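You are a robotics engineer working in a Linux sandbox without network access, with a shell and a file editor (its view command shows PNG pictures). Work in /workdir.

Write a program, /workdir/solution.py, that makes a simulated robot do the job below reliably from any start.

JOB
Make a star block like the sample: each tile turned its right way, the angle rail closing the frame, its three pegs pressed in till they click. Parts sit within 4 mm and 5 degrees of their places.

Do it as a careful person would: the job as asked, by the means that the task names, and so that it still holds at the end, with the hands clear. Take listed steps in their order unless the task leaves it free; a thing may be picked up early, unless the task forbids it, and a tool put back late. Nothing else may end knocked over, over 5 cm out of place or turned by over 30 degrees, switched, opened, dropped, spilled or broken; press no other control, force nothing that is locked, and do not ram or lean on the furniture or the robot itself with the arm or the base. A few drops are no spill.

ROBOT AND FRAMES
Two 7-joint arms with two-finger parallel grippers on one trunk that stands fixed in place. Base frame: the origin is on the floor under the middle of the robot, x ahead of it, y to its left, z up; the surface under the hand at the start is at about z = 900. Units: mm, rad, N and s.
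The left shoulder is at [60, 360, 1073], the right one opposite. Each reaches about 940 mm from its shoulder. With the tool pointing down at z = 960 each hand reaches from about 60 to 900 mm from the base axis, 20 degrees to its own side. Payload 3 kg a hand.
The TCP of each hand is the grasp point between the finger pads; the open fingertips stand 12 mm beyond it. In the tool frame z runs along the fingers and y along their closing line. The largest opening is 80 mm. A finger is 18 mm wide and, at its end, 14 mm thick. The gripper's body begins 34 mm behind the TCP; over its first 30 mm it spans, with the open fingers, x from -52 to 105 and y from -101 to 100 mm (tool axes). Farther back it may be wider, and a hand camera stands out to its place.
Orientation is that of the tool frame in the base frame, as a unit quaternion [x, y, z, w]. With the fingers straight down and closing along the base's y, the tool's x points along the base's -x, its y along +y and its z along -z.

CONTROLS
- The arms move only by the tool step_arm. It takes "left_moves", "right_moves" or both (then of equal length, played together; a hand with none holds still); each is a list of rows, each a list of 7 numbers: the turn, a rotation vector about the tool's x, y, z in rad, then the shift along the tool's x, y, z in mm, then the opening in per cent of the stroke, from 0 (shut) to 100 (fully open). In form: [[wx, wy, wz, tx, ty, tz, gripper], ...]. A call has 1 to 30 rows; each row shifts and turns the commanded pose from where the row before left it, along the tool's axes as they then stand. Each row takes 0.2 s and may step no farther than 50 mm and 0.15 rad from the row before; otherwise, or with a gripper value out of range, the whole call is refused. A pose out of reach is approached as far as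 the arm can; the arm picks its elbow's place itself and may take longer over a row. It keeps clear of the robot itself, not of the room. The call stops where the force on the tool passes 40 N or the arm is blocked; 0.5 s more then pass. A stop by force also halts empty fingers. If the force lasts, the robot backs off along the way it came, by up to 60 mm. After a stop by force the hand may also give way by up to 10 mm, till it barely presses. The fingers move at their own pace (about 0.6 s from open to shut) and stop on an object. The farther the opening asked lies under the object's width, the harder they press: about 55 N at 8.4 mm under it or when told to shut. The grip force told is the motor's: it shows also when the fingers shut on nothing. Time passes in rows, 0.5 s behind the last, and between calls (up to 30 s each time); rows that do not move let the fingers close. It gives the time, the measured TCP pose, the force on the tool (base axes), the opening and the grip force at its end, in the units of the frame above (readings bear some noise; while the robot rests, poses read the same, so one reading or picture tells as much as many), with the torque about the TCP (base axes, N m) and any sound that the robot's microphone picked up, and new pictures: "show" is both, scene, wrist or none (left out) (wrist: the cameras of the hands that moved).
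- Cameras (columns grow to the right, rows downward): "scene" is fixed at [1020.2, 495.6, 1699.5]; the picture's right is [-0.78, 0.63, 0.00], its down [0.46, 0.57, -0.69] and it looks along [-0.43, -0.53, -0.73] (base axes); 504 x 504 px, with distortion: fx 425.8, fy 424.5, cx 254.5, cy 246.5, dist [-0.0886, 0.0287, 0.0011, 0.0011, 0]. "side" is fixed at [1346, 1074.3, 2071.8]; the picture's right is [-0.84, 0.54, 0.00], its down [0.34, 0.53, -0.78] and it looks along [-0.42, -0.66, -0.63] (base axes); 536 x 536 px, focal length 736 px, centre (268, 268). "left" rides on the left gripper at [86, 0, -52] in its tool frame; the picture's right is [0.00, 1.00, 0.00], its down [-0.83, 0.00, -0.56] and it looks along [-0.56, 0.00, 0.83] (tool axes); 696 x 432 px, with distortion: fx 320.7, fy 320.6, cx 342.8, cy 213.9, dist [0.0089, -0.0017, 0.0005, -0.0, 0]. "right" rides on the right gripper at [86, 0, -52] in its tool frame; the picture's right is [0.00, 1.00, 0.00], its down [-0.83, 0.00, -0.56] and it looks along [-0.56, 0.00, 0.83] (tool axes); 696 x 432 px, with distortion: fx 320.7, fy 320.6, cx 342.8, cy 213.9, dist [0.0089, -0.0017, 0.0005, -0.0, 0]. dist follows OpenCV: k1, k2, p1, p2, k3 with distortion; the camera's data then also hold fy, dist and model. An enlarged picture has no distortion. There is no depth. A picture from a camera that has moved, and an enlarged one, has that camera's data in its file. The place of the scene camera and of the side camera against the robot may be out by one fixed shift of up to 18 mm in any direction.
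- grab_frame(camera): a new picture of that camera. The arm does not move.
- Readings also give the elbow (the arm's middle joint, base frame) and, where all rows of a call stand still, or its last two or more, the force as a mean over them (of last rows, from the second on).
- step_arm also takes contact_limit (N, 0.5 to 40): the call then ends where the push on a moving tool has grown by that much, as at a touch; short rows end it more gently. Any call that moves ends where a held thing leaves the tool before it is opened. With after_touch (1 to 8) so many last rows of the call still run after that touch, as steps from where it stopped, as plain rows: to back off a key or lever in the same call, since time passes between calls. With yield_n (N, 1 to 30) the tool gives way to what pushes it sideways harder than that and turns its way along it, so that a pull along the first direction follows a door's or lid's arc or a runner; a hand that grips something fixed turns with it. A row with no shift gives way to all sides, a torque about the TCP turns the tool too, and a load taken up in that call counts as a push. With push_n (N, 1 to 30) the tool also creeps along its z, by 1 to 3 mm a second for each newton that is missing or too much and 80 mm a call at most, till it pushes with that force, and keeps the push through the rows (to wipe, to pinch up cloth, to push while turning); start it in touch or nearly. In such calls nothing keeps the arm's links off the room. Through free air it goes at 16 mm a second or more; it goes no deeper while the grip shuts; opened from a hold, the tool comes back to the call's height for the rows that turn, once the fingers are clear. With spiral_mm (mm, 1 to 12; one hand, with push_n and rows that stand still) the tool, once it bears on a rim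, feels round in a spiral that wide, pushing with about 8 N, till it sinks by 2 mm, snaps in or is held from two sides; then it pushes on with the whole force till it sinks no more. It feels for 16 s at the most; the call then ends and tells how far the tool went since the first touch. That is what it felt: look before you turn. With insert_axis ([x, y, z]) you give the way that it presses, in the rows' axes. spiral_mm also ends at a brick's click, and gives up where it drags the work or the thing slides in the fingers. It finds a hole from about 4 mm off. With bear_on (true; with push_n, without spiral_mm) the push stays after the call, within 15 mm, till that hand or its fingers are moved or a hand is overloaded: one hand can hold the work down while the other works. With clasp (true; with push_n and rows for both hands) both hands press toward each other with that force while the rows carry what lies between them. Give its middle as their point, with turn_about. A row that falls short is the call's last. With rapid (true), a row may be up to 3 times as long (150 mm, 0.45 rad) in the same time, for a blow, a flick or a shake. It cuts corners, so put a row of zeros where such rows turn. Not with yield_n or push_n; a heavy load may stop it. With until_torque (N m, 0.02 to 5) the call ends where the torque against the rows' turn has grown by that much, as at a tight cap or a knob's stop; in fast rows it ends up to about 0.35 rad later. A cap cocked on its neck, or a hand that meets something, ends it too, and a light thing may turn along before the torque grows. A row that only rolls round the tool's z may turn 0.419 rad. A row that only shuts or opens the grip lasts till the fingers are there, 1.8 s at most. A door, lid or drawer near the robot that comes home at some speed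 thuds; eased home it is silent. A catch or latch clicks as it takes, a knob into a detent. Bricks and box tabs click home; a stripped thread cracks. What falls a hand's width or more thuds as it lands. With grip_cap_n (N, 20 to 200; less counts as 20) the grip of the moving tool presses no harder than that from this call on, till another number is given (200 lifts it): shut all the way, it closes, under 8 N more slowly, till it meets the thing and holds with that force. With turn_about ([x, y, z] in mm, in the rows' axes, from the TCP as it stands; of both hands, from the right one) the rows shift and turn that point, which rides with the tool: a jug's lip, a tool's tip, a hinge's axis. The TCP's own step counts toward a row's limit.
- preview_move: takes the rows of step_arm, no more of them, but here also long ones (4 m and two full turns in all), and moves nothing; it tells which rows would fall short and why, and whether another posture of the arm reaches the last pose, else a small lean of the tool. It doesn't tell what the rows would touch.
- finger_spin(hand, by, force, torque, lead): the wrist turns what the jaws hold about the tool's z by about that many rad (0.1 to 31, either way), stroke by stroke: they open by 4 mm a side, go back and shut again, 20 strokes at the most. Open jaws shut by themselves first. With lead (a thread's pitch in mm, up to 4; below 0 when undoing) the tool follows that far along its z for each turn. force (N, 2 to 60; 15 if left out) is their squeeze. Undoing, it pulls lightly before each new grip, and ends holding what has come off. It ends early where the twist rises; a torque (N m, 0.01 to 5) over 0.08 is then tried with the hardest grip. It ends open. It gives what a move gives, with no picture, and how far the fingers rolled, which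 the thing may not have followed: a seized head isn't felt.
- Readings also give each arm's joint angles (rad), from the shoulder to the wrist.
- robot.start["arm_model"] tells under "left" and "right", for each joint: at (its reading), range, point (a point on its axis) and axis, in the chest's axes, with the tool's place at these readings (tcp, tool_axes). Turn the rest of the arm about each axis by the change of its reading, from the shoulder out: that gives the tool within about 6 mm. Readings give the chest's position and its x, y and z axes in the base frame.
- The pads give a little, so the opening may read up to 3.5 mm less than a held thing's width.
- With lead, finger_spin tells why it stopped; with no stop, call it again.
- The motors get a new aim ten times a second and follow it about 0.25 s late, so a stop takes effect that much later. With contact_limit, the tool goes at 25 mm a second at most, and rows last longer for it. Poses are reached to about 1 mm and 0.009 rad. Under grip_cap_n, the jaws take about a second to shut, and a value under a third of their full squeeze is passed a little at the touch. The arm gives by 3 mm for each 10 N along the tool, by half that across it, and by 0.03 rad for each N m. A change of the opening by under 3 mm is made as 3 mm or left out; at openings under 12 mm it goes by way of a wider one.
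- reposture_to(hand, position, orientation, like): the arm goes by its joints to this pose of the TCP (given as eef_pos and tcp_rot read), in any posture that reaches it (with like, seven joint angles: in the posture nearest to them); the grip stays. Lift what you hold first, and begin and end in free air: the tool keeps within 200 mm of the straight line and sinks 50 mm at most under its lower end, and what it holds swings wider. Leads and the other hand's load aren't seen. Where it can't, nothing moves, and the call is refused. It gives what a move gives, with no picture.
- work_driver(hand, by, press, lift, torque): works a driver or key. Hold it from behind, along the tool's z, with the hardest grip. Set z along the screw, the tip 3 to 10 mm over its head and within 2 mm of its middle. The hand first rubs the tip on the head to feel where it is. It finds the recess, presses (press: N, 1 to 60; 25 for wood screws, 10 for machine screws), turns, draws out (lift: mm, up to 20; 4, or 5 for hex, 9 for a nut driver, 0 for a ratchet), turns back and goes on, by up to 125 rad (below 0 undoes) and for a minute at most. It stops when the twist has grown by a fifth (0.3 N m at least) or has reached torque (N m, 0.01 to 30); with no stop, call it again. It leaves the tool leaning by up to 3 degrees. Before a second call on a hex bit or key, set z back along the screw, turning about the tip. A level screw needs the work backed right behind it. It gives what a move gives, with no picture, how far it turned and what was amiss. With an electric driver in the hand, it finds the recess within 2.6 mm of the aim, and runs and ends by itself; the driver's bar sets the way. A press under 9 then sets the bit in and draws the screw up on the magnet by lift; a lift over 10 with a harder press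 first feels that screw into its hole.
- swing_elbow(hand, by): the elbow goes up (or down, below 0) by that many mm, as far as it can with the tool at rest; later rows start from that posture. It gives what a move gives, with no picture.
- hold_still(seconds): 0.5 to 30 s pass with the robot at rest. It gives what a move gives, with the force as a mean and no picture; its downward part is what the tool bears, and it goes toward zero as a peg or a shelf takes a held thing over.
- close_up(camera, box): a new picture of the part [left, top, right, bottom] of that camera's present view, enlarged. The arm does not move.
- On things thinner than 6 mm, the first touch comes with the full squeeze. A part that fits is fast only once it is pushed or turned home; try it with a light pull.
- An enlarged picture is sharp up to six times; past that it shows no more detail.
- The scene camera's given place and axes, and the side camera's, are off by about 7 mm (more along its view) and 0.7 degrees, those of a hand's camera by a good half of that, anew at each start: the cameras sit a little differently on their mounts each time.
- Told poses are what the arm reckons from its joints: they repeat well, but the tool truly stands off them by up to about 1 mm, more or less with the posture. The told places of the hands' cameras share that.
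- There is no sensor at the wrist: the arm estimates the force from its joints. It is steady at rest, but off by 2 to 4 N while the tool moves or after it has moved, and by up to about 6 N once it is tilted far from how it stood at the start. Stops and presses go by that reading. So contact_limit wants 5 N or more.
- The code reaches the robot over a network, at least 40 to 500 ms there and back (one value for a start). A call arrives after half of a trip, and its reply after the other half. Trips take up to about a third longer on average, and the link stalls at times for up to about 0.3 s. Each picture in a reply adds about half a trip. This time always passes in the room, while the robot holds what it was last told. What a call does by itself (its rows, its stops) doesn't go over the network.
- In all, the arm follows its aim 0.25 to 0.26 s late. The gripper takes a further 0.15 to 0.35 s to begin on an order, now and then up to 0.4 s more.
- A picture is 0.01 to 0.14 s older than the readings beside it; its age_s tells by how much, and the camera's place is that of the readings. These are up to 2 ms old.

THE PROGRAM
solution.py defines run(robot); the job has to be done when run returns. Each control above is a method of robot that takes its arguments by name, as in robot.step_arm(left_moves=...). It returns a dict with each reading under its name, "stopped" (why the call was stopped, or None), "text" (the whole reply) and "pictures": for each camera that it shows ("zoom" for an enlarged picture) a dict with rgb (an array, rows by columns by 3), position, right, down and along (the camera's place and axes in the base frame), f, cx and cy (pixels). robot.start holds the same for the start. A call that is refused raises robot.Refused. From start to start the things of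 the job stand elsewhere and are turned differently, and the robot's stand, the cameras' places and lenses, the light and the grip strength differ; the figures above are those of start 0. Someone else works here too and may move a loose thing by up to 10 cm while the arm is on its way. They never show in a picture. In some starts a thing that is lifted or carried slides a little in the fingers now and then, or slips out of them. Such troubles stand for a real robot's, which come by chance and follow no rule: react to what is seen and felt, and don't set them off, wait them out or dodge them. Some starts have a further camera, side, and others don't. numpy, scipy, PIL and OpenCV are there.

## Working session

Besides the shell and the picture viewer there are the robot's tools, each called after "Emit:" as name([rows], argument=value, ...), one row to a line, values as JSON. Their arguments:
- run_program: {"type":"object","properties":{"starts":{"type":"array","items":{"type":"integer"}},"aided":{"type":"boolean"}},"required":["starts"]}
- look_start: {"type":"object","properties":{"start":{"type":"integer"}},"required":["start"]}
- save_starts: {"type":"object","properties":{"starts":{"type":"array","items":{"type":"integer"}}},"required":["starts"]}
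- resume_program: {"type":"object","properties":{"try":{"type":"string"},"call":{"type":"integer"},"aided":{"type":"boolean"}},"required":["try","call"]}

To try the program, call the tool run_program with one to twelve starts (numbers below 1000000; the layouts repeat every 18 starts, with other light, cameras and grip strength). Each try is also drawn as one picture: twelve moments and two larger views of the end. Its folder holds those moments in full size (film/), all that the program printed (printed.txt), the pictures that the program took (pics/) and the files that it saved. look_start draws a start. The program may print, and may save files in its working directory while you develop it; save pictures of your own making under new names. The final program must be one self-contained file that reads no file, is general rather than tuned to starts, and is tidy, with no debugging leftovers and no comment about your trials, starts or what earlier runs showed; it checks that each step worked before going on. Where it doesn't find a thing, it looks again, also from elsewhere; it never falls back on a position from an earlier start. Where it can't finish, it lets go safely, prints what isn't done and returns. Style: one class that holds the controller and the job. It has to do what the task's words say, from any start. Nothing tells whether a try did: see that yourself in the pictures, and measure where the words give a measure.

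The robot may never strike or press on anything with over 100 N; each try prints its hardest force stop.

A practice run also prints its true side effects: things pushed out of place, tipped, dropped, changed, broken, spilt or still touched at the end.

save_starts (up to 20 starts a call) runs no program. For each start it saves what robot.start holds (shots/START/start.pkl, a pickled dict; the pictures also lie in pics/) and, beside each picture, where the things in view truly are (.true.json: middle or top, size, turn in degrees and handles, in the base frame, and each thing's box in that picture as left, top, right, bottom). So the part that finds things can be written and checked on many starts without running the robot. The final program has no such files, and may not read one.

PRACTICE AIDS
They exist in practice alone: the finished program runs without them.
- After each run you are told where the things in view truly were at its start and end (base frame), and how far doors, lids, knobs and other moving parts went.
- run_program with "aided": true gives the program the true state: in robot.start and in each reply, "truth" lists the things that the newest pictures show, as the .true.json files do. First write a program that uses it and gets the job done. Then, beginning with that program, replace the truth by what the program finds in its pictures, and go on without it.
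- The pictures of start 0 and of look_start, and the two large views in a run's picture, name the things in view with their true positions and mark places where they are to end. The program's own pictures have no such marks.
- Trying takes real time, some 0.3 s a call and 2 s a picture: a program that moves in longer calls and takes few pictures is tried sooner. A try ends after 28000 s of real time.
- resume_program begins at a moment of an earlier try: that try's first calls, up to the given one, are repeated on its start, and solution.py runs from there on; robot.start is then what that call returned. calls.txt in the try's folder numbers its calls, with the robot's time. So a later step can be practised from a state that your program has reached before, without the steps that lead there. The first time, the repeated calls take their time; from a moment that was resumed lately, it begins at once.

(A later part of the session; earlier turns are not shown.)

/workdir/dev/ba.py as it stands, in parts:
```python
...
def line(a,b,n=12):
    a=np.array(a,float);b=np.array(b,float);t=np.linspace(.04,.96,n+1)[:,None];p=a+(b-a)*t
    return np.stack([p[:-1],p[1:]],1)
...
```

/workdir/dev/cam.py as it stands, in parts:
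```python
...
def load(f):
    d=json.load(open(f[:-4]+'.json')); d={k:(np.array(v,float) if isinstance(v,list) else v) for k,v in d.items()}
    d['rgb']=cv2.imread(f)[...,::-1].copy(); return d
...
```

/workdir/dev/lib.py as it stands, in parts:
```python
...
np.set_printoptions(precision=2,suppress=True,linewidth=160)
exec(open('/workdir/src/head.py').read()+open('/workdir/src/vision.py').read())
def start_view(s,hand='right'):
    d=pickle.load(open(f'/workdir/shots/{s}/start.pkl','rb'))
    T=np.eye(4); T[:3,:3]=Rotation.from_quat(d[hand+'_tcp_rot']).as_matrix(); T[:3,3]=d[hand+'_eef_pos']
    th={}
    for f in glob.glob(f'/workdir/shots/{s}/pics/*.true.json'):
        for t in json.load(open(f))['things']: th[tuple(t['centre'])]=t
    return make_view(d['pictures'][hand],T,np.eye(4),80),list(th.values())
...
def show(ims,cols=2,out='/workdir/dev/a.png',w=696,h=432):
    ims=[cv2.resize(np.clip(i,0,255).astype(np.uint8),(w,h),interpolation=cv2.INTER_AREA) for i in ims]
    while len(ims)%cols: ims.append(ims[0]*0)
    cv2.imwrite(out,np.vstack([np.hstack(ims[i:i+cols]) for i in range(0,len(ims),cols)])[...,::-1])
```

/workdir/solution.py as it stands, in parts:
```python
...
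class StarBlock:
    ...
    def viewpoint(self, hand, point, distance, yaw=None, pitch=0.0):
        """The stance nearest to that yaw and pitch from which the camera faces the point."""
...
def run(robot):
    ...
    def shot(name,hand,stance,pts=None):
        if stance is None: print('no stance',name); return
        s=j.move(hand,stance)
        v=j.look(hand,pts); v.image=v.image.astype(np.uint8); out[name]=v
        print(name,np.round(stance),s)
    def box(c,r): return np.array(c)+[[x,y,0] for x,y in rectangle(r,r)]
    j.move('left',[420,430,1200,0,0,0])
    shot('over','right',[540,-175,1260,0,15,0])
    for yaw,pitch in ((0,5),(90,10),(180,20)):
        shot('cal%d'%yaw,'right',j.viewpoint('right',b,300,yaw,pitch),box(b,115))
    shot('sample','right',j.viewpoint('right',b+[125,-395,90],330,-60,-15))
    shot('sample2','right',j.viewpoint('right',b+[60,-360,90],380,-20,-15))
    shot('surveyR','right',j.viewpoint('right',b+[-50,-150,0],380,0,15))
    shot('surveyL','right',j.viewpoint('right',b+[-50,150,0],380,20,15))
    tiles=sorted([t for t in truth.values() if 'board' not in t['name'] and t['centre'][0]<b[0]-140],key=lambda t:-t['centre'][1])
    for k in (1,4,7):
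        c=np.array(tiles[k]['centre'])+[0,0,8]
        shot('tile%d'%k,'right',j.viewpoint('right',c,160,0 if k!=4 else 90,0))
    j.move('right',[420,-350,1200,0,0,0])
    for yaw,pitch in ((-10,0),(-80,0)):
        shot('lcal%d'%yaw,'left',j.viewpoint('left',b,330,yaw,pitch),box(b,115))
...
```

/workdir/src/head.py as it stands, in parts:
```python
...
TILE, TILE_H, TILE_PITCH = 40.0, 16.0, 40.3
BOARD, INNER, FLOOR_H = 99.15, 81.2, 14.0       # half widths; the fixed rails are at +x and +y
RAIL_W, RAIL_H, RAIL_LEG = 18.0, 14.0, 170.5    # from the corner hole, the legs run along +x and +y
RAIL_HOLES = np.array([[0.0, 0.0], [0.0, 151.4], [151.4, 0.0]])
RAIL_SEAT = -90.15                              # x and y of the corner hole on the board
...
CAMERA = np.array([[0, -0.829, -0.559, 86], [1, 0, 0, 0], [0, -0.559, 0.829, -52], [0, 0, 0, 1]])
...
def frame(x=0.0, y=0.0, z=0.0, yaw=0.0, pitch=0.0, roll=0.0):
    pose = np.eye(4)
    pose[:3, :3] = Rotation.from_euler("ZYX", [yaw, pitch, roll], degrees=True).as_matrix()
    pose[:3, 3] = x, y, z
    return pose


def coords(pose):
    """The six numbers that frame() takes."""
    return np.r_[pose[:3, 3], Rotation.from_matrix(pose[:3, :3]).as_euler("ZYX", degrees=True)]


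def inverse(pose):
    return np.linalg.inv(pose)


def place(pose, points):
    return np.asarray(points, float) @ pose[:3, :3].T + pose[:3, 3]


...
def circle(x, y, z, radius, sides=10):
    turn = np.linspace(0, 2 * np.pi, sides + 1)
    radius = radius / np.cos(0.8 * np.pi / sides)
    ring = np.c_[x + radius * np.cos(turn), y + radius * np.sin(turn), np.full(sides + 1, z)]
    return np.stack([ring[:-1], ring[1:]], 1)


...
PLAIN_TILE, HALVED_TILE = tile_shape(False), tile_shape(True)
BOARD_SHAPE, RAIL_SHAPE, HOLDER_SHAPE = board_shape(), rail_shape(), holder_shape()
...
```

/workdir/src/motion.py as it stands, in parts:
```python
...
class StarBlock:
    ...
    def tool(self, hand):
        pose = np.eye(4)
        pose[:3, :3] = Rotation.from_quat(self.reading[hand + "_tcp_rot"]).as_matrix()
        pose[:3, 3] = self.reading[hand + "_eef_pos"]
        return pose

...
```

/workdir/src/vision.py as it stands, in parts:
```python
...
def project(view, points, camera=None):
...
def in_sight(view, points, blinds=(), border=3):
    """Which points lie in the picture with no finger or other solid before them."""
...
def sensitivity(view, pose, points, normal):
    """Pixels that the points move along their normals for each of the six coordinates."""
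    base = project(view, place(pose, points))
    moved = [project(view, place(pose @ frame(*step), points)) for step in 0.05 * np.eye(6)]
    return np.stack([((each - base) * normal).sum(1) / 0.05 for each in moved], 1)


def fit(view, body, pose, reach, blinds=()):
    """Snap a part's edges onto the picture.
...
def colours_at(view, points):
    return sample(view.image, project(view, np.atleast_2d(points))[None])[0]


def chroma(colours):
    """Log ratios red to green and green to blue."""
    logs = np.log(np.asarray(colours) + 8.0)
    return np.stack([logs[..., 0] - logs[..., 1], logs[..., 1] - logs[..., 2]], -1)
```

```bash
cd /workdir; ls runs runs/006*; cat runs/006*/printed.txt
```

```text
runs:
002_start1
003_start2
004_start2
005_start2
006_start0
006_start3
006_start5

runs/006_start0:
calls.txt
film
film.png
pics
printed.txt
solution.py
views.pkl

runs/006_start3:
calls.txt
film
film.png
pics
printed.txt
solution.py
views.pkl

runs/006_start5:
calls.txt
film
film.png
pics
printed.txt
solution.py
views.pkl
over [ 540 -175 1260    0   15    0] None
cal0 [ 716. -175. 1129.    0.    5.    0.] None
cal90 [ 765. -205. 1132.   90.   10.    0.] None
cal180 [ 757. -175. 1134.  180.   20.    0.] None
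sample [ 800. -463. 1210.  -50.  -15.    0.] None
sample2 [ 660. -475. 1246.  -20.  -15.    0.] None
surveyR [ 683. -325. 1211.    0.   15.    0.] None
surveyL [ 637.  -53. 1201.   20.    5.    0.] None
tile1 [ 579.   38. 1002.    0.    0.    0.] None
tile4 [ 564. -169. 1002.   90.    0.    0.] None
tile7 [ 562. -441. 1002.    0.    0.    0.] None
lcal-10 [ 646. -154. 1132.  -10.  -10.    0.] None
lcal-80 [ 741.  -38. 1120.  -80.  -15.    0.] None
holder [ 575.  265. 1105.    0.   15.    0.] None
holder2 [ 574.  265. 1022.  -20.    0.    0.] None
34.491082429885864
over [ 540 -175 1260    0   15    0] None
cal0 [ 616. -225. 1129.    0.    5.    0.] None
cal90 [ 665. -255. 1132.   90.   10.    0.] None
cal180 [ 657. -225. 1134.  180.   20.    0.] None
sample [ 720. -499. 1210.  -60.  -15.    0.] None
sample2 [ 560. -525. 1246.  -20.  -15.    0.] None
surveyR [ 583. -375. 1211.    0.   15.    0.] None
surveyL [ 584.  -86. 1211.   20.   15.    0.] None
tile1 [ 481.  -19. 1002.    0.    0.    0.] None
tile4 [ 471. -234. 1002.   90.    0.    0.] None
tile7 [ 478. -460. 1002.    0.    0.    0.] None
lcal-10 [ 565. -207. 1142.  -10.   -5.    0.] None
lcal-80 [ 630. -129. 1142.  -70.   -5.    0.] None
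holder [ 475.  215. 1105.    0.   15.    0.] None
holder2 [ 474.  215. 1022.  -20.    0.    0.] None
35.57896089553833
over [ 540 -175 1260    0   15    0] None
cal0 [ 716.  -75. 1129.    0.    5.    0.] None
cal90 [ 757. -123. 1129.   80.    5.    0.] None
cal180 [ 757.  -75. 1134.  180.   20.    0.] None
sample [ 800. -363. 1210.  -50.  -15.    0.] None
sample2 [ 660. -375. 1246.  -20.  -15.    0.] None
surveyR [ 683. -225. 1211.    0.   15.    0.] None
surveyL [ 614.   38. 1193.   20.    0.    0.] None
tile1 [ 572.  136. 1002.    0.    0.    0.] None
tile4 [ 558.  -68. 1002.   90.    0.    0.] None
tile7 [ 564. -350. 1002.    0.    0.    0.] None
lcal-10 [ 665.  -57. 1142.  -10.   -5.    0.] None
lcal-80 [ 730.   21. 1142.  -70.   -5.    0.] None
holder [ 575.  365. 1105.    0.   15.    0.] None
holder2 [ 574.  365. 1022.  -20.    0.    0.] None
34.65055465698242
```

```bash
cd /workdir; python3 - <<'E'
exec(open('dev/lib.py').read())
d=pickle.load(open('runs/006_start0/views.pkl','rb'))['views']
show([d[k].image for k in ('over','sample','sample2','surveyL','lcal-10','holder')],cols=3,w=520,h=323)
E
```

```text
(no output)
```

View /workdir/dev/a.png

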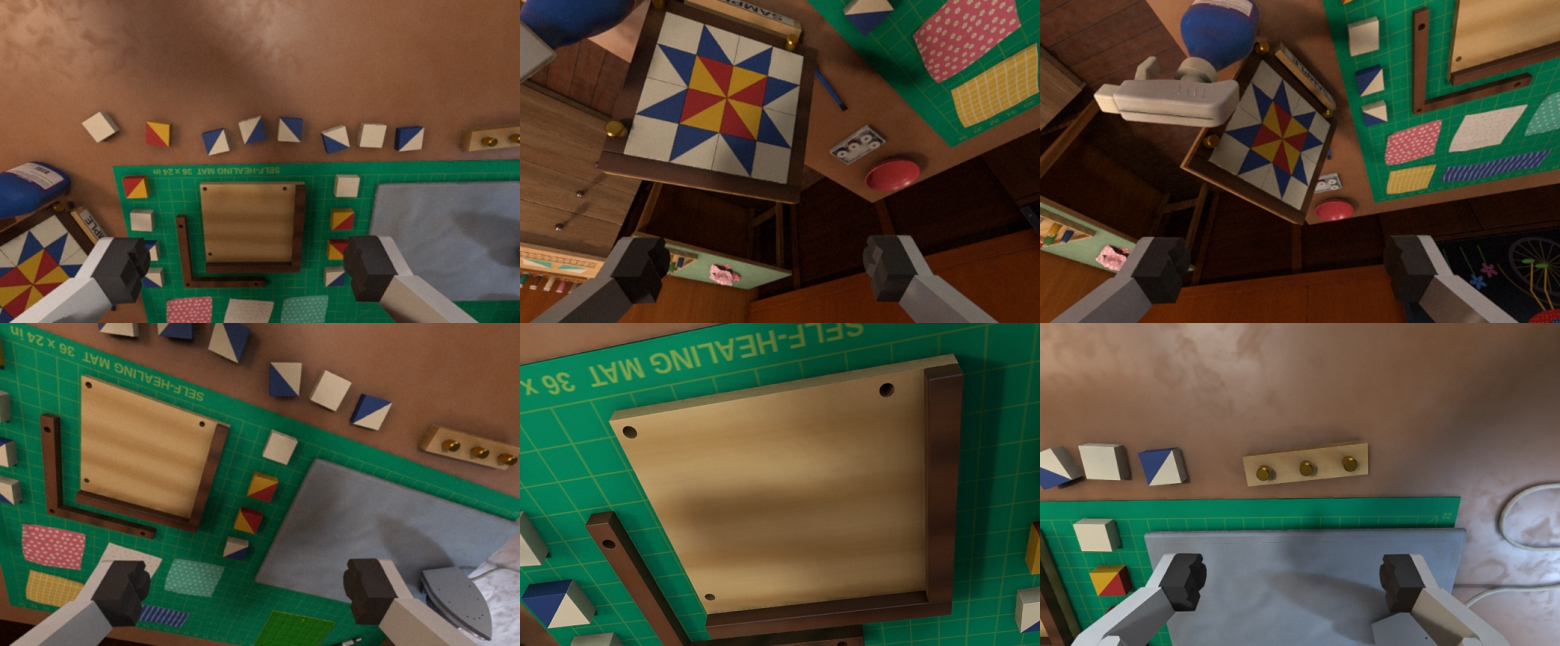

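```bash
cd /workdir; python3 - <<'E'
s=open('solution.py').read()
s=s.replace("        print(name,np.round(stance),s)\n","        if s: print(name,s)\n")
s=s.replace("j.viewpoint('right',b+[125,-395,90],330,-60,-15))","j.viewpoint('right',b+[100,-360,70],470,-70,-25))")
s=s.replace("    shot('sample2','right',j.viewpoint('right',b+[60,-360,90],380,-20,-15))\n","    shot('sample2','right',j.arms['right'].aim,b+np.array([[0,-300,-20],[230,-300,-20],[0,-480,180],[230,-480,180]]))\n")
open('solution.py','w').write(s)
E
```

```text
(no output)
```

Emit:
run_program(starts=[1,12,13,14,17,26,29,43], aided=true)

```text
start 1: the program ran to its end; ended at 56 s after 33 calls; force stops 0; side effects: none; picture: runs/007_start1/film.png
truly, at the start (base frame, mm): tile board middle [665.0, -125.0, 917.0], turned -90.0 degrees; plain tile middle [465.0, -372.0, 908.0], turned -88.0 degrees; triangle tile middle [459.0, -56.0, 908.0], turned 96.0 degrees; triangle tile middle [794.0, 55.0, 911.0], turned 4.0 degrees; plain tile middle [482.0, 70.0, 908.0], turned 174.0 degrees; triangle tile middle [794.0, -346.0, 911.0], turned -90.0 degrees; triangle tile middle [646.0, 55.0, 911.0], turned 2.0 degrees; triangle tile middle [720.0, 55.0, 911.0], turned 91.0 degrees; triangle tile middle [486.0, 12.0, 908.0], turned -90.0 degrees; triangle tile middle [466.0, -127.0, 908.0], turned 0.0 degrees; triangle tile middle [572.0, -346.0, 911.0], turned -178.0 degrees; triangle tile middle [471.0, -305.0, 908.0], turned -83.0 degrees; triangle tile middle [468.0, 195.0, 908.0], turned -165.0 degrees; plain tile middle [646.0, -346.0, 911.0], turned 175.0 degrees; triangle tile middle [457.0, -195.0, 908.0], turned 172.0 degrees; triangle tile middle [720.0,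 -346.0, 911.0], turned -180.0 degrees
truly, at the end (base frame, mm): tile board middle [665.0, -125.0, 917.0], turned -90.0 degrees; plain tile middle [465.0, -372.0, 908.0], turned -88.0 degrees; triangle tile middle [459.0, -56.0, 908.0], turned 96.0 degrees; triangle tile middle [794.0, 55.0, 911.0], turned 4.0 degrees; plain tile middle [482.0, 70.0, 908.0], turned 174.0 degrees; triangle tile middle [794.0, -346.0, 911.0], turned -90.0 degrees; triangle tile middle [646.0, 55.0, 911.0], turned 2.0 degrees; triangle tile middle [720.0, 55.0, 911.0], turned 91.0 degrees; triangle tile middle [486.0, 12.0, 908.0], turned -90.0 degrees; triangle tile middle [466.0, -127.0, 908.0], turned 0.0 degrees; triangle tile middle [572.0, -346.0, 911.0], turned -178.0 degrees; triangle tile middle [471.0, -305.0, 908.0], turned -83.0 degrees; triangle tile middle [468.0, 195.0, 908.0], turned -165.0 degrees; plain tile middle [646.0, -346.0, 911.0], turned 175.0 degrees; triangle tile middle [457.0, -195.0, 908.0], turned 172.0 degrees; triangle tile middle [720.0, -346.0, 911.0], turned -180.0 degrees
37.18001675605774

start 12: the program ran to its end; ended at 57 s after 33 calls; force stops 0; side effects: none; picture: runs/007_start12/film.png
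truly, at the start (base frame, mm): tile board middle [715.0, -275.0, 917.0], turned -90.0 degrees; plain tile middle [519.0, -535.0, 908.0], turned -72.0 degrees; triangle tile middle [508.0, -233.0, 908.0], turned 87.0 degrees; triangle tile middle [844.0, -95.0, 911.0], turned 4.0 degrees; plain tile middle [533.0, -71.0, 908.0], turned 177.0 degrees; triangle tile middle [844.0, -496.0, 911.0], turned -90.0 degrees; triangle tile middle [696.0, -95.0, 911.0], turned 2.0 degrees; triangle tile middle [770.0, -95.0, 911.0], turned 91.0 degrees; triangle tile middle [522.0, -143.0, 908.0], turned -111.0 degrees; triangle tile middle [533.0, -293.0, 908.0], turned -5.0 degrees; triangle tile middle [622.0, -496.0, 911.0], turned -178.0 degrees; triangle tile middle [507.0, -458.0, 908.0], turned -102.0 degrees; triangle tile middle [524.0, 42.0, 908.0], turned 179.0 degrees; plain tile middle [696.0, -496.0, 911.0], turned 175.0 degrees; triangle tile middle [510.0, -381.0, 908.0], turned -176.0 degrees; triangle tile middle [770.0, -496.0, 911.0], turned -180.0 degrees
truly, at the end (base frame, mm): tile board middle [715.0, -275.0, 917.0], turned -90.0 degrees; plain tile middle [519.0, -535.0, 908.0], turned -72.0 degrees; triangle tile middle [508.0, -233.0, 908.0], turned 87.0 degrees; triangle tile middle [844.0, -95.0, 911.0], turned 4.0 degrees; plain tile middle [533.0, -71.0, 908.0], turned 177.0 degrees; triangle tile middle [844.0, -496.0, 911.0], turned -90.0 degrees; triangle tile middle [696.0, -95.0, 911.0], turned 2.0 degrees; triangle tile middle [770.0, -95.0, 911.0], turned 91.0 degrees; triangle tile middle [522.0, -143.0, 908.0], turned -111.0 degrees; triangle tile middle [533.0, -293.0, 908.0], turned -5.0 degrees; triangle tile middle [622.0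, -496.0, 911.0], turned -178.0 degrees; triangle tile middle [507.0, -458.0, 908.0], turned -102.0 degrees; triangle tile middle [524.0, 42.0, 908.0], turned 179.0 degrees; plain tile middle [696.0, -496.0, 911.0], turned 175.0 degrees; triangle tile middle [510.0, -381.0, 908.0], turned -176.0 degrees; triangle tile middle [770.0, -496.0, 911.0], turned -180.0 degrees
lcal-10 the hand fell short
37.14054870605469

start 13: the program ran to its end; ended at 61 s after 33 calls; force stops 0; side effects: none; picture: runs/007_start13/film.png
truly, at the start (base frame, mm): tile board middle [765.0, -175.0, 917.0], turned -90.0 degrees; plain tile middle [573.0, -425.0, 908.0], turned -109.0 degrees; triangle tile middle [557.0, -127.0, 908.0], turned 89.0 degrees; triangle tile middle [894.0, 5.0, 911.0], turned 4.0 degrees; plain tile middle [582.0, 40.0, 908.0], turned -175.0 degrees; triangle tile middle [894.0, -396.0, 911.0], turned -90.0 degrees; triangle tile middle [746.0, 5.0, 911.0], turned 2.0 degrees; triangle tile middle [820.0, 5.0, 911.0], turned 91.0 degrees; triangle tile middle [584.0, -46.0, 908.0], turned -87.0 degrees; triangle tile middle [552.0, -194.0, 908.0], turned -9.0 degrees; triangle tile middle [672.0, -396.0, 911.0], turned -178.0 degrees; triangle tile middle [576.0, -341.0, 908.0], turned -102.0 degrees; triangle tile middle [556.0, 113.0, 908.0], turned -175.0 degrees; plain tile middle [746.0, -396.0, 911.0], turned 175.0 degrees; triangle tile middle [582.0, -264.0, 908.0], turned -179.0 degrees; triangle tile middle [820.0, -396.0, 911.0], turned -180.0 degrees
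truly, at the end (base frame, mm): tile board middle [765.0, -175.0, 917.0], turned -90.0 degrees; plain tile middle [573.0, -425.0, 908.0], turned -109.0 degrees; triangle tile middle [557.0, -127.0, 908.0], turned 89.0 degrees; triangle tile middle [894.0, 5.0, 911.0], turned 4.0 degrees; plain tile middle [582.0, 40.0, 908.0], turned -175.0 degrees; triangle tile middle [894.0, -396.0, 911.0], turned -90.0 degrees; triangle tile middle [746.0, 5.0, 911.0], turned 2.0 degrees; triangle tile middle [820.0, 5.0, 911.0], turned 91.0 degrees; triangle tile middle [584.0, -46.0, 908.0], turned -87.0 degrees; triangle tile middle [552.0, -194.0, 908.0], turned -9.0 degrees; triangle tile middle [672.0, -396.0, 911.0], turned -178.0 degrees; triangle tile middle [576.0, -341.0, 908.0], turned -102.0 degrees; triangle tile middle [556.0, 113.0, 908.0], turned -175.0 degrees; plain tile middle [746.0, -396.0, 911.0], turned 175.0 degrees; triangle tile middle [582.0, -264.0, 908.0], turned -179.0 degrees; triangle tile middle [820.0, -396.0, 911.0], turned -180.0 degrees
39.16558289527893

start 14: the program ran to its end; ended at 50 s after 33 calls; force stops 0; side effects: none; picture: runs/007_start14/film.png
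truly, at the start (base frame, mm): tile board middle [715.0, -175.0, 917.0], turned -90.0 degrees; plain tile middle [519.0, -437.0, 908.0], turned -105.0 degrees; triangle tile middle [507.0, -121.0, 908.0], turned 128.0 degrees; triangle tile middle [844.0, 5.0, 911.0], turned 4.0 degrees; plain tile middle [529.0, 45.0, 908.0], turned -173.0 degrees; triangle tile middle [844.0, -396.0, 911.0], turned -90.0 degrees; triangle tile middle [696.0, 5.0, 911.0], turned 2.0 degrees; triangle tile middle [770.0, 5.0, 911.0], turned 91.0 degrees; triangle tile middle [521.0, -18.0, 908.0], turned -98.0 degrees; triangle tile middle [505.0, -191.0, 908.0], turned 0.0 degrees; triangle tile middle [622.0, -396.0, 911.0], turned -178.0 degrees; triangle tile middle [507.0, -348.0, 908.0], turned -81.0 degrees; triangle tile middle [526.0, 123.0, 908.0], turned -176.0 degrees; plain tile middle [696.0, -396.0, 911.0], turned 175.0 degrees; triangle tile middle [507.0, -270.0, 908.0], turned -179.0 degrees; triangle tile middle [770.0, -396.0, 911.0], turned -180.0 degrees
truly, at the end (base frame, mm): tile board middle [715.0, -175.0, 917.0], turned -90.0 degrees; plain tile middle [519.0, -437.0, 908.0], turned -105.0 degrees; triangle tile middle [507.0, -121.0, 908.0], turned 128.0 degrees; triangle tile middle [844.0, 5.0, 911.0], turned 4.0 degrees; plain tile middle [529.0, 45.0, 908.0], turned -173.0 degrees; triangle tile middle [844.0, -396.0, 911.0], turned -90.0 degrees; triangle tile middle [696.0, 5.0, 911.0], turned 2.0 degrees; triangle tile middle [770.0, 5.0, 911.0], turned 91.0 degrees; triangle tile middle [521.0, -18.0, 908.0], turned -98.0 degrees; triangle tile middle [505.0, -191.0, 908.0], turned 0.0 degrees; triangle tile middle [622.0, -396.0, 911.0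], turned -178.0 degrees; triangle tile middle [507.0, -348.0, 908.0], turned -81.0 degrees; triangle tile middle [526.0, 123.0, 908.0], turned -176.0 degrees; plain tile middle [696.0, -396.0, 911.0], turned 175.0 degrees; triangle tile middle [507.0, -270.0, 908.0], turned -179.0 degrees; triangle tile middle [770.0, -396.0, 911.0], turned -180.0 degrees
33.949925899505615

start 17: the program ran to its end; ended at 60 s after 33 calls; force stops 0; side effects: none; picture: runs/007_start17/film.png
truly, at the start (base frame, mm): tile board middle [765.0, -225.0, 917.0], turned -90.0 degrees; plain tile middle [574.0, -495.0, 908.0], turned -77.0 degrees; triangle tile middle [569.0, -163.0, 908.0], turned 106.0 degrees; triangle tile middle [894.0, -45.0, 911.0], turned 4.0 degrees; plain tile middle [558.0, -8.0, 908.0], turned -170.0 degrees; triangle tile middle [894.0, -446.0, 911.0], turned -90.0 degrees; triangle tile middle [746.0, -45.0, 911.0], turned 2.0 degrees; triangle tile middle [820.0, -45.0, 911.0], turned 91.0 degrees; triangle tile middle [571.0, -91.0, 908.0], turned -115.0 degrees; triangle tile middle [571.0, -246.0, 908.0], turned -29.0 degrees; triangle tile middle [672.0, -446.0, 911.0], turned -178.0 degrees; triangle tile middle [581.0, -422.0, 908.0], turned -101.0 degrees; triangle tile middle [573.0, 54.0, 908.0], turned -178.0 degrees; plain tile middle [746.0, -446.0, 911.0], turned 175.0 degrees; triangle tile middle [567.0, -339.0, 908.0], turned 167.0 degrees; triangle tile middle [820.0, -446.0, 911.0], turned -180.0 degrees
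truly, at the end (base frame, mm): tile board middle [765.0, -225.0, 917.0], turned -90.0 degrees; plain tile middle [574.0, -495.0, 908.0], turned -77.0 degrees; triangle tile middle [569.0, -163.0, 908.0], turned 106.0 degrees; triangle tile middle [894.0, -45.0, 911.0], turned 4.0 degrees; plain tile middle [558.0, -8.0, 908.0], turned -170.0 degrees; triangle tile middle [894.0, -446.0, 911.0], turned -90.0 degrees; triangle tile middle [746.0, -45.0, 911.0], turned 2.0 degrees; triangle tile middle [820.0, -45.0, 911.0], turned 91.0 degrees; triangle tile middle [571.0, -91.0, 908.0], turned -115.0 degrees; triangle tile middle [571.0, -246.0, 908.0], turned -29.0 degrees; triangle tile middle [672.0, -446.0, 911.0], turned -178.0 degrees; triangle tile middle [581.0, -422.0, 908.0], turned -101.0 degrees; triangle tile middle [573.0, 54.0, 908.0], turned -178.0 degrees; plain tile middle [746.0, -446.0, 911.0], turned 175.0 degrees; triangle tile middle [567.0, -339.0, 908.0], turned 167.0 degrees; triangle tile middle [820.0, -446.0, 911.0], turned -180.0 degrees
39.1801974773407

start 26: the program ran to its end; ended at 52 s after 33 calls; force stops 0; side effects: none; picture: runs/007_start26/film.png
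truly, at the start (base frame, mm): tile board middle [665.0, -175.0, 917.0], turned -90.0 degrees; plain tile middle [485.0, -445.0, 908.0], turned -81.0 degrees; triangle tile middle [475.0, -112.0, 908.0], turned 103.0 degrees; triangle tile middle [794.0, 5.0, 911.0], turned 4.0 degrees; plain tile middle [471.0, 19.0, 908.0], turned 179.0 degrees; triangle tile middle [794.0, -396.0, 911.0], turned -90.0 degrees; triangle tile middle [646.0, 5.0, 911.0], turned 2.0 degrees; triangle tile middle [720.0, 5.0, 911.0], turned 91.0 degrees; triangle tile middle [488.0, -43.0, 908.0], turned -92.0 degrees; triangle tile middle [459.0, -176.0, 908.0], turned 1.0 degrees; triangle tile middle [572.0, -396.0, 911.0], turned -178.0 degrees; triangle tile middle [469.0, -342.0, 908.0], turned -70.0 degrees; triangle tile middle [471.0, 88.0, 908.0], turned 154.0 degrees; plain tile middle [646.0, -396.0, 911.0], turned 175.0 degrees; triangle tile middle [468.0, -253.0, 908.0], turned 125.0 degrees; triangle tile middle [720.0, -396.0, 911.0], turned -180.0 degrees
truly, at the end (base frame, mm): tile board middle [665.0, -175.0, 917.0], turned -90.0 degrees; plain tile middle [485.0, -445.0, 908.0], turned -81.0 degrees; triangle tile middle [475.0, -112.0, 908.0], turned 103.0 degrees; triangle tile middle [794.0, 5.0, 911.0], turned 4.0 degrees; plain tile middle [471.0, 19.0, 908.0], turned 179.0 degrees; triangle tile middle [794.0, -396.0, 911.0], turned -90.0 degrees; triangle tile middle [646.0, 5.0, 911.0], turned 2.0 degrees; triangle tile middle [720.0, 5.0, 911.0], turned 91.0 degrees; triangle tile middle [488.0, -43.0, 908.0], turned -92.0 degrees; triangle tile middle [459.0, -176.0, 908.0], turned 1.0 degrees; triangle tile middle [572.0, -396.0, 911.0],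 turned -178.0 degrees; triangle tile middle [469.0, -342.0, 908.0], turned -70.0 degrees; triangle tile middle [471.0, 88.0, 908.0], turned 154.0 degrees; plain tile middle [646.0, -396.0, 911.0], turned 175.0 degrees; triangle tile middle [468.0, -253.0, 908.0], turned 125.0 degrees; triangle tile middle [720.0, -396.0, 911.0], turned -180.0 degrees
35.611249923706055

start 29: the program ran to its end; ended at 53 s after 33 calls; force stops 0; side effects: none; picture: runs/007_start29/film.png
truly, at the start (base frame, mm): tile board middle [665.0, -175.0, 917.0], turned -90.0 degrees; plain tile middle [470.0, -418.0, 908.0], turned -81.0 degrees; triangle tile middle [456.0, -104.0, 908.0], turned 89.0 degrees; triangle tile middle [794.0, 5.0, 911.0], turned 4.0 degrees; plain tile middle [466.0, 33.0, 908.0], turned 25.0 degrees; triangle tile middle [794.0, -396.0, 911.0], turned -90.0 degrees; triangle tile middle [646.0, 5.0, 911.0], turned 2.0 degrees; triangle tile middle [720.0, 5.0, 911.0], turned 91.0 degrees; triangle tile middle [488.0, -43.0, 908.0], turned -92.0 degrees; triangle tile middle [470.0, -172.0, 908.0], turned -3.0 degrees; triangle tile middle [572.0, -396.0, 911.0], turned -178.0 degrees; triangle tile middle [477.0, -349.0, 908.0], turned -91.0 degrees; triangle tile middle [480.0, 95.0, 908.0], turned 178.0 degrees; plain tile middle [646.0, -396.0, 911.0], turned 175.0 degrees; triangle tile middle [473.0, -237.0, 908.0], turned 173.0 degrees; triangle tile middle [720.0, -396.0, 911.0], turned -180.0 degrees
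truly, at the end (base frame, mm): tile board middle [665.0, -175.0, 917.0], turned -90.0 degrees; plain tile middle [470.0, -418.0, 908.0], turned -81.0 degrees; triangle tile middle [456.0, -104.0, 908.0], turned 89.0 degrees; triangle tile middle [794.0, 5.0, 911.0], turned 4.0 degrees; plain tile middle [466.0, 33.0, 908.0], turned 25.0 degrees; triangle tile middle [794.0, -396.0, 911.0], turned -90.0 degrees; triangle tile middle [646.0, 5.0, 911.0], turned 2.0 degrees; triangle tile middle [720.0, 5.0, 911.0], turned 91.0 degrees; triangle tile middle [488.0, -43.0, 908.0], turned -92.0 degrees; triangle tile middle [470.0, -172.0, 908.0], turned -3.0 degrees; triangle tile middle [572.0, -396.0, 911.0], turned -178.0 degrees; triangle tile middle [477.0, -349.0, 908.0], turned -91.0 degrees; triangle tile middle [480.0, 95.0, 908.0], turned 178.0 degrees; plain tile middle [646.0, -396.0, 911.0], turned 175.0 degrees; triangle tile middle [473.0, -237.0, 908.0], turned 173.0 degrees; triangle tile middle [720.0, -396.0, 911.0], turned -180.0 degrees
35.98869967460632

start 43: the program ran to its end; ended at 49 s after 33 calls; force stops 0; side effects: none; picture: runs/007_start43/film.png
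truly, at the start (base frame, mm): tile board middle [715.0, -175.0, 917.0], turned -90.0 degrees; plain tile middle [503.0, -445.0, 908.0], turned -94.0 degrees; triangle tile middle [531.0, -129.0, 908.0], turned 89.0 degrees; triangle tile middle [844.0, 5.0, 911.0], turned 4.0 degrees; plain tile middle [507.0, 47.0, 908.0], turned -174.0 degrees; triangle tile middle [844.0, -396.0, 911.0], turned -90.0 degrees; triangle tile middle [696.0, 5.0, 911.0], turned 2.0 degrees; triangle tile middle [770.0, 5.0, 911.0], turned 91.0 degrees; triangle tile middle [521.0, -54.0, 908.0], turned -118.0 degrees; triangle tile middle [518.0, -197.0, 908.0], turned 2.0 degrees; triangle tile middle [622.0, -396.0, 911.0], turned -178.0 degrees; triangle tile middle [509.0, -327.0, 908.0], turned -79.0 degrees; triangle tile middle [509.0, 111.0, 908.0], turned -169.0 degrees; plain tile middle [696.0, -396.0, 911.0], turned 175.0 degrees; triangle tile middle [531.0, -254.0, 908.0], turned -180.0 degrees; triangle tile middle [770.0, -396.0, 911.0], turned -180.0 degrees
truly, at the end (base frame, mm): tile board middle [715.0, -175.0, 917.0], turned -90.0 degrees; plain tile middle [503.0, -445.0, 908.0], turned -94.0 degrees; triangle tile middle [531.0, -129.0, 908.0], turned 89.0 degrees; triangle tile middle [844.0, 5.0, 911.0], turned 4.0 degrees; plain tile middle [507.0, 47.0, 908.0], turned -174.0 degrees; triangle tile middle [844.0, -396.0, 911.0], turned -90.0 degrees; triangle tile middle [696.0, 5.0, 911.0], turned 2.0 degrees; triangle tile middle [770.0, 5.0, 911.0], turned 91.0 degrees; triangle tile middle [521.0, -54.0, 908.0], turned -118.0 degrees; triangle tile middle [518.0, -197.0, 908.0], turned 2.0 degrees; triangle tile middle [622.0, -396.0, 911.0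], turned -178.0 degrees; triangle tile middle [509.0, -327.0, 908.0], turned -79.0 degrees; triangle tile middle [509.0, 111.0, 908.0], turned -169.0 degrees; plain tile middle [696.0, -396.0, 911.0], turned 175.0 degrees; triangle tile middle [531.0, -254.0, 908.0], turned -180.0 degrees; triangle tile middle [770.0, -396.0, 911.0], turned -180.0 degrees
33.80192685127258
```

```bash
cd /workdir
cat >> src/vision.py <<'E'

def calibrate(views, fits, board, trust):
    """The camera's error on its mount and the board's pose that best explain fits from several sides."""
    def misses(x):
        mount, pose = frame(*x[:6]), board @ frame(*x[6:])
        out = [x[:6] / [8, 8, 8, 0.8, 0.8, 0.8], x[6:] / [trust, trust, 0.5, trust / 3]]
        for view, found in zip(views, fits):
            camera = view.tool @ CAMERA @ mount @ inverse(view.tool @ CAMERA) @ view.told
            pixels = project(view, place(pose, found.points), camera)
            out.append(((pixels - found.pixels) * found.normal).sum(1))
        return np.concatenate(out)

    x = least_squares(misses, np.zeros(10)).x
    x = least_squares(misses, x, loss="soft_l1", f_scale=0.5).x
    return CAMERA @ frame(*x[:6]) @ inverse(CAMERA), board @ frame(*x[6:]), np.median(np.abs(misses(x)))

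E
cat > dev/t2.py <<'E'
exec(open('/workdir/dev/lib.py').read())
def remount(v,m):
    v.camera=v.tool@m@inverse(v.tool)@v.told; v.eye=v.camera[:3,3]
out={}
for f in sorted(glob.glob('runs/00[67]_*/views.pkl')):
    d=pickle.load(open(f,'rb')); V=d['views']
    for v in V.values(): v.image=v.image.astype(np.float32)
    b=[x for x in d['truth'] if 'board' in x['name']][0]['centre']; B=frame(b[0],b[1],903)
    for names in (['cal0','cal90','cal180'],['lcal-10','lcal-80']):
        vs=[V[n] for n in names]
        fs=[fit(v,BOARD_SHAPE,B,[12,12,14,2,0,0]) for v in vs]
        fs=[fit(v,BOARD_SHAPE,x.pose,[3,3,3,1,1.5,1.5]) for v,x in zip(vs,fs)]
        m,P,r=calibrate(vs,fs,B,20 if len(names)==3 else 0.7)
        print(f[5:16],np.array([x.quality for x in fs]),coords(inverse(CAMERA)@m@CAMERA),coords(P)[:4]-[b[0],b[1],903,0],'%.2f'%r)
        for n,v in V.items():
            if (n[0] in 'lh')==(len(names)==2): remount(v,m)
    for v in V.values(): v.image=v.image.astype(np.uint8)
    out[f[14:-10]]=d
pickle.dump(out,open('dev/data.pkl','wb'))
E
python3 dev/t2.py
```

```text
006_start0/ [0.86 0.98 0.93] [-0.76  0.26  5.16 -1.55  1.1  -0.16] [ 0.45 -0.97  0.01  1.87] 0.45
006_start0/ [0.87 0.85] [ 1.6   0.17 -6.78 -0.03 -0.29 -0.32] [ 0.29  1.03 -0.03 -0.03] 0.35
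006_start3/ [0.83 0.86 0.89] [ 0.21  0.81 -0.02 -0.26  0.12 -0.14] [-0.14 -0.05  1.48 -0.05] 0.35
006_start3/ [0.89 0.82] [-4.81  2.47 14.29  0.34  0.17  0.24] [-0.16  0.64  0.01 -0.  ] 0.35
006_start5/ [0.94 0.99 0.96] [-1.3  -0.79  0.96  0.13  0.4  -0.24] [0.08 0.26 0.81 0.46] 0.35
006_start5/ [0.93 0.94] [-1.51  2.71  0.98  0.15  0.08  0.19] [ 0.24 -0.59 -0.    0.  ] 0.38
007_start1/ [0.93 0.99 1.  ] [ 1.73  1.1   3.04 -1.13  0.43  0.16] [0.96 0.88 0.24 0.94] 0.34
007_start1/ [0.91 0.91] [-1.66 -0.34 -4.68 -0.08  0.16  0.07] [ 0.17  0.73 -0.01 -0.02] 0.33
007_start12 [0.95 0.99 0.99] [-0.74  0.3   1.4   0.01 -0.05 -0.55] [ 0.17  0.08 -0.47 -0.19] 0.31
007_start12 [0.64 0.76] [-5.73  1.03  1.5  -0.2   0.3   0.18] [ 0.4   0.16 -0.   -0.03] 0.37
007_start13 [0.93 0.95 0.99] [-7.92 -0.06  5.01 -1.08  0.36  0.32] [ 0.27 -0.2   0.27  1.15] 0.32
007_start13 [0.85 0.71] [ 7.65 -1.77  0.41 -0.37 -0.13 -0.08] [-0.6   0.64  0.   -0.  ] 0.29
007_start14 [0.92 0.97 0.94] [ 4.71  1.51 -7.34 -0.51 -0.08  0.04] [-0.51 -0.16  0.98 -0.24] 0.40
007_start14 [0.9  0.91] [-0.87  5.5   5.4   0.12  0.13  0.11] [-0.65 -0.03  0.   -0.01] 0.27
007_start17 [0.87 0.96 0.9 ] [ 2.67  0.47 -0.7  -0.56 -0.19  0.2 ] [ 0.35 -0.42  0.11  0.07] 0.34
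007_start17 [0.76 0.72] [-3.3  -1.99  2.83  0.27  0.19  0.15] [ 0.56  0.52  0.01 -0.01] 0.32
007_start26 [0.77 0.87 0.95] [-3.85  0.02 10.74 -1.57  0.55  0.62] [0.01 0.22 0.07 1.81] 0.34
007_start26 [0.92 0.91] [0.1  1.12 5.45 0.11 0.38 0.26] [ 1.04  0.22  0.01 -0.01] 0.28
007_start29 [0.85 0.88 0.87] [-1.06  2.44 -6.32  1.58 -0.08  0.35] [-0.59 -1.02  5.16 -1.2 ] 0.32
007_start29 [0.95 0.94] [1.33 1.09 8.12 0.17 0.32 0.82] [0.65 0.46 0.01 0.  ] 0.29
007_start43 [0.87 1.   0.98] [ 3.94  0.6   5.05  0.68 -0.07 -0.42] [-0.31 -0.56  0.51 -0.83] 0.38
007_start43 [0.96 0.95] [ 3.94  3.45 -9.84  0.19  0.12  0.22] [-0.45 -0.55 -0.02  0.02] 0.30
```

```bash
cd /workdir; cat > dev/t3.py <<'E'
exec(open('/workdir/dev/lib.py').read())
D=pickle.load(open('dev/data.pkl','rb'))
acc={}
for s,d in D.items():
    V=d['views']; b=[x for x in d['truth'] if 'board' in x['name']][0]['centre']; B=frame(b[0],b[1],903)
    o=[]
    for n in ('cal0','cal90','cal180'):
        v=V[n]; v.image=v.image.astype(np.float32)
        f=fit(v,BOARD_SHAPE,B,[6,6,6,2,0,0]); f=fit(v,BOARD_SHAPE,f.pose,[3,3,3,1,1.5,1.5])
        r=((project(v,place(f.pose,f.points))-f.pixels)*f.normal).sum(1)
        o.append(np.median(abs(r)))
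        g=sensitivity(v,f.pose,f.points,f.normal)
        for p,ri,gi in zip(f.points,r,g):
            k=int(np.argmax(abs(gi[:2])))
            if abs(p[k])>80 and min(np.linalg.norm(RAIL_HOLES+RAIL_SEAT-p[:2],axis=1))>6: acc.setdefault((k,round(p[k],1),round(p[2]),n),[]).append(-ri/gi[k])
    print(s,np.array(o),end='; ')
print()
for k in sorted(acc):
    if len(acc[k])>60: print(tuple(float(x) if not isinstance(x,str) else x for x in k),'%.2f %.2f'%(np.median(acc[k]),np.std(acc[k])),end=' | ')
E
python3 dev/t3.py
```

```text
0 [0.24 0.37 0.23]; 3 [0.35 0.43 0.21]; 5 [0.2  0.18 0.23]; 1 [0.24 0.36 0.23]; 12 [0.28 0.38 0.25]; 13 [0.2  0.33 0.24]; 14 [0.34 0.46 0.25]; 17 [0.43 0.39 0.19]; 26 [0.31 0.23 0.28]; 29 [0.27 0.38 0.19]; 43 [0.38 0.36 0.25]; 
(0.0, -99.2, 0.0, 'cal0') 0.02 0.06 | (0.0, -99.2, 14.0, 'cal0') -0.06 0.05 | (0.0, -99.2, 14.0, 'cal180') -0.01 0.07 | (0.0, -99.2, 14.0, 'cal90') -0.18 0.09 | (0.0, 81.2, 14.0, 'cal0') 0.05 0.34 | (0.0, 81.2, 14.0, 'cal180') 0.12 0.09 | (0.0, 81.2, 14.0, 'cal90') 0.30 0.06 | (0.0, 81.2, 28.0, 'cal0') 0.29 0.47 | (0.0, 81.2, 28.0, 'cal180') 0.12 0.19 | (0.0, 81.2, 28.0, 'cal90') -0.03 0.17 | (0.0, 99.2, 28.0, 'cal0') -0.14 0.23 | (0.0, 99.2, 28.0, 'cal180') -0.11 0.07 | (0.0, 99.2, 28.0, 'cal90') -0.05 0.11 | (1.0, -99.2, 0.0, 'cal90') 0.10 0.08 | (1.0, -99.2, 14.0, 'cal0') -0.07 0.12 | (1.0, -99.2, 14.0, 'cal180') -0.11 0.03 | (1.0, -99.2, 14.0, 'cal90') -0.11 0.07 | (1.0, 81.2, 14.0, 'cal0') 0.24 0.06 | (1.0, 81.2, 14.0, 'cal180') 0.33 0.07 | (1.0, 81.2, 14.0, 'cal90') 0.63 0.16 | (1.0, 81.2, 28.0, 'cal0') 0.07 0.22 | (1.0, 81.2, 28.0, 'cal180') -0.01 0.12 | (1.0, 81.2, 28.0, 'cal90') -0.45 0.12 | (1.0, 99.2, 28.0, 'cal0') -0.24 0.12 | (1.0, 99.2, 28.0, 'cal180') -0.12 0.08 | (1.0, 99.2, 28.0, 'cal90') -0.12 0.10 | 
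```

```bash
cd /workdir; sed -i 's/99.15, 81.2, 14.0 /99.15, 81.4, 14.0 /' src/head.py; python3 - <<'E'
s=open('/workdir/src/vision.py').read()
a=s.index('def calibrate'); 
s=s[:a]+'''def calibrate(views, fits, board, trust):
    """The camera's error on its mount and the board's pose that best explain fits from several sides.

    trust is how far the given pose of the board may be off.
    """
    def misses(x):
        mount, pose = frame(*x[:6]), board @ frame(*x[6:])
        out = [x[:6] / [5, 5, 5, 0.4, 0.4, 0.4], x[6:] / [trust, trust, 0.5, trust / 3]]
        for view, found in zip(views, fits):
            camera = view.tool @ CAMERA @ mount @ inverse(view.tool @ CAMERA) @ view.told
            pixels = project(view, place(pose, found.points), camera)
            out.append(((pixels - found.pixels) * found.normal).sum(1) / 3)
        return np.concatenate(out)

    x = least_squares(misses, np.zeros(10)).x
    spread = 3 * np.median(np.abs(misses(x)))
    return CAMERA @ frame(*x[:6]) @ inverse(CAMERA), board @ frame(*x[6:]), spread

'''
open('/workdir/src/vision.py','w').write(s)
E
python3 dev/t2.py | awk 'NR%2==1' | cut -c1-120
cat > dev/t4.py <<'E'
exec(open('/workdir/dev/lib.py').read())
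import matplotlib; matplotlib.use('Agg'); import matplotlib.pyplot as plt
E
python3 -c "import matplotlib" ; cat > dev/t4.py <<'E'
exec(open('/workdir/dev/lib.py').read())
D=pickle.load(open('dev/data.pkl','rb'))
P={k:[] for k in ('tile','floor','rail','table','mat','pad')}
items=[(v,d['truth']) for d in D.values() for v in d['views'].values()]+[start_view(s,h) for s in range(18) for h in ('left','right')]
for v,truth in items:
    v.image=cv2.GaussianBlur(v.image.astype(np.float32),(0,0),1.2)
    cal=not np.allclose(v.camera,v.told)
    b=np.array([x for x in truth if 'board' in x['name']][0]['centre'])
    def add(k,pts):
        pts=np.array(pts,float); ok=in_sight(v,pts,border=8)&(place(inverse(v.camera),pts)[:,2]>50)&(np.linalg.norm(pts-v.eye,axis=1)<600)
        P[k]+=list(colours_at(v,pts)[ok])
    for t in truth:
        if 'board' in t['name']: continue
        T=frame(*t['centre'][:2],t['foot_top_z'][0],t['yaw'])
        if not cal:
            f=fit(v,PLAIN_TILE,T,[10,10,0,4,0,0])
            if f.quality<.75: continue
            T=f.pose
        add('tile',place(T,[[12,0,16],[-12,0,16],[0,12,16],[0,-12,16]]))
    add('floor',b+[[x,y,0] for x in (-60,0,60) for y in (-60,0,60)])
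    if cal: add('rail',b+np.array([[90,y,14] for y in (-60,0,60)]+[[y,90,14] for y in (-60,0,60)]+[[x,-144.5,0] for x in (30,70,110)]+[[144,y,0] for y in (-110,-70,-30)]))
    add('table',b+[[-275,y,-17] for y in range(-300,600,90)]+np.zeros(3))
    add('mat',b+[[x,128,-14] for x in (-80,-30,20,70)])
    add('pad',b+[[x,300,0] for x in (-50,0,50)])
ims=[]
for keys in (['tile'],['floor','table'],['rail','mat','pad']):
    im=np.full((520,520,3),255,np.uint8)
    for g in np.arange(-1,2.6,.5):
        p=int((g+1.3)*130); cv2.line(im,(p,0),(p,520),(200,200,200)); cv2.line(im,(0,520-p),(520,520-p),(200,200,200)); cv2.putText(im,str(g),(p,515),0,.35,(0,0,0)); cv2.putText(im,str(g),(0,520-p),0,.35,(0,0,0))
    for k in keys:
        c=np.array(P[k]); ch=chroma(c)
        print(k,len(c),np.percentile(c.mean(1),[1,10,50,90,99]))
        for cc,(a,b_) in zip(c,ch): cv2.circle(im,(int((a+1.3)*130),520-int((b_+1.3)*130)),1,(255,0,255) if k=='table' else tuple(int(x*.85) for x in cc),-1)
    ims.append(im)
show(ims,3,w=520,h=520)
E
python3 dev/t4.py
```

```text
006_start0/ [0.87 0.96 0.93] [ 2.6   0.64  4.94  0.04  0.36 -0.1 ] [ 0.39 -0.97  0.07  0.12] 0.43
006_start3/ [0.88 0.8  0.89] [ 1.09  0.54  1.1  -0.07 -0.06 -0.1 ] [-0.07 -0.06  0.12 -0.31] 0.31
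006_start5/ [0.98 0.99 0.96] [-0.65 -0.84  1.39  0.13  0.28 -0.21] [0.1  0.24 0.12 0.43] 0.24
007_start1/ [0.95 0.99 0.99] [ 3.29  0.95  3.02 -0.08  0.06  0.13] [ 0.93  0.85  0.09 -0.17] 0.25
007_start12 [0.89 0.99 0.97] [-0.99  1.22  0.93 -0.   -0.01 -0.41] [ 0.11  0.02 -0.06 -0.18] 0.28
007_start13 [0.97 0.95 0.99] [-5.96 -0.53  4.93 -0.03 -0.08  0.27] [ 0.21 -0.22  0.11  0.01] 0.23
007_start14 [0.9  0.93 0.93] [ 4.45  1.49 -6.58 -0.12 -0.07  0.1 ] [-0.47 -0.18  0.07 -0.6 ] 0.29
007_start17 [0.86 0.89 0.89] [ 2.29  0.35 -0.71 -0.12 -0.16  0.19] [ 0.31 -0.46  0.03 -0.33] 0.29
007_start26 [0.82 0.87 0.95] [-1.31 -0.65 10.46 -0.09 -0.04  0.51] [-0.05  0.21  0.12  0.21] 0.31
007_start29 [0.85 0.83 0.86] [-2.24  0.68 -2.03  0.19  0.22  0.36] [-0.11 -1.04  0.35  0.2 ] 0.47
007_start43 [0.84 0.96 0.98] [ 2.65  1.07  5.28  0.1   0.21 -0.29] [-0.29 -0.63  0.14 -0.17] 0.28
tile 3484 [ 38.79  60.88 129.14 217.26 247.56]
floor 1087 [ 71.18  89.92 126.67 173.35 204.33]
table 317 [ 61.55  81.15 113.75 160.17 198.37]
rail 895 [24.38 31.67 52.62 75.35 93.63]
mat 522 [19.16 30.36 56.9  74.2  91.56]
pad 206 [ 68.89  90.12 118.4  152.3  172.15]Traceback (most recent call last):
  File "<string>", line 1, in <module>
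    import matplotlib
ModuleNotFoundError: No module named 'matplotlib'
```

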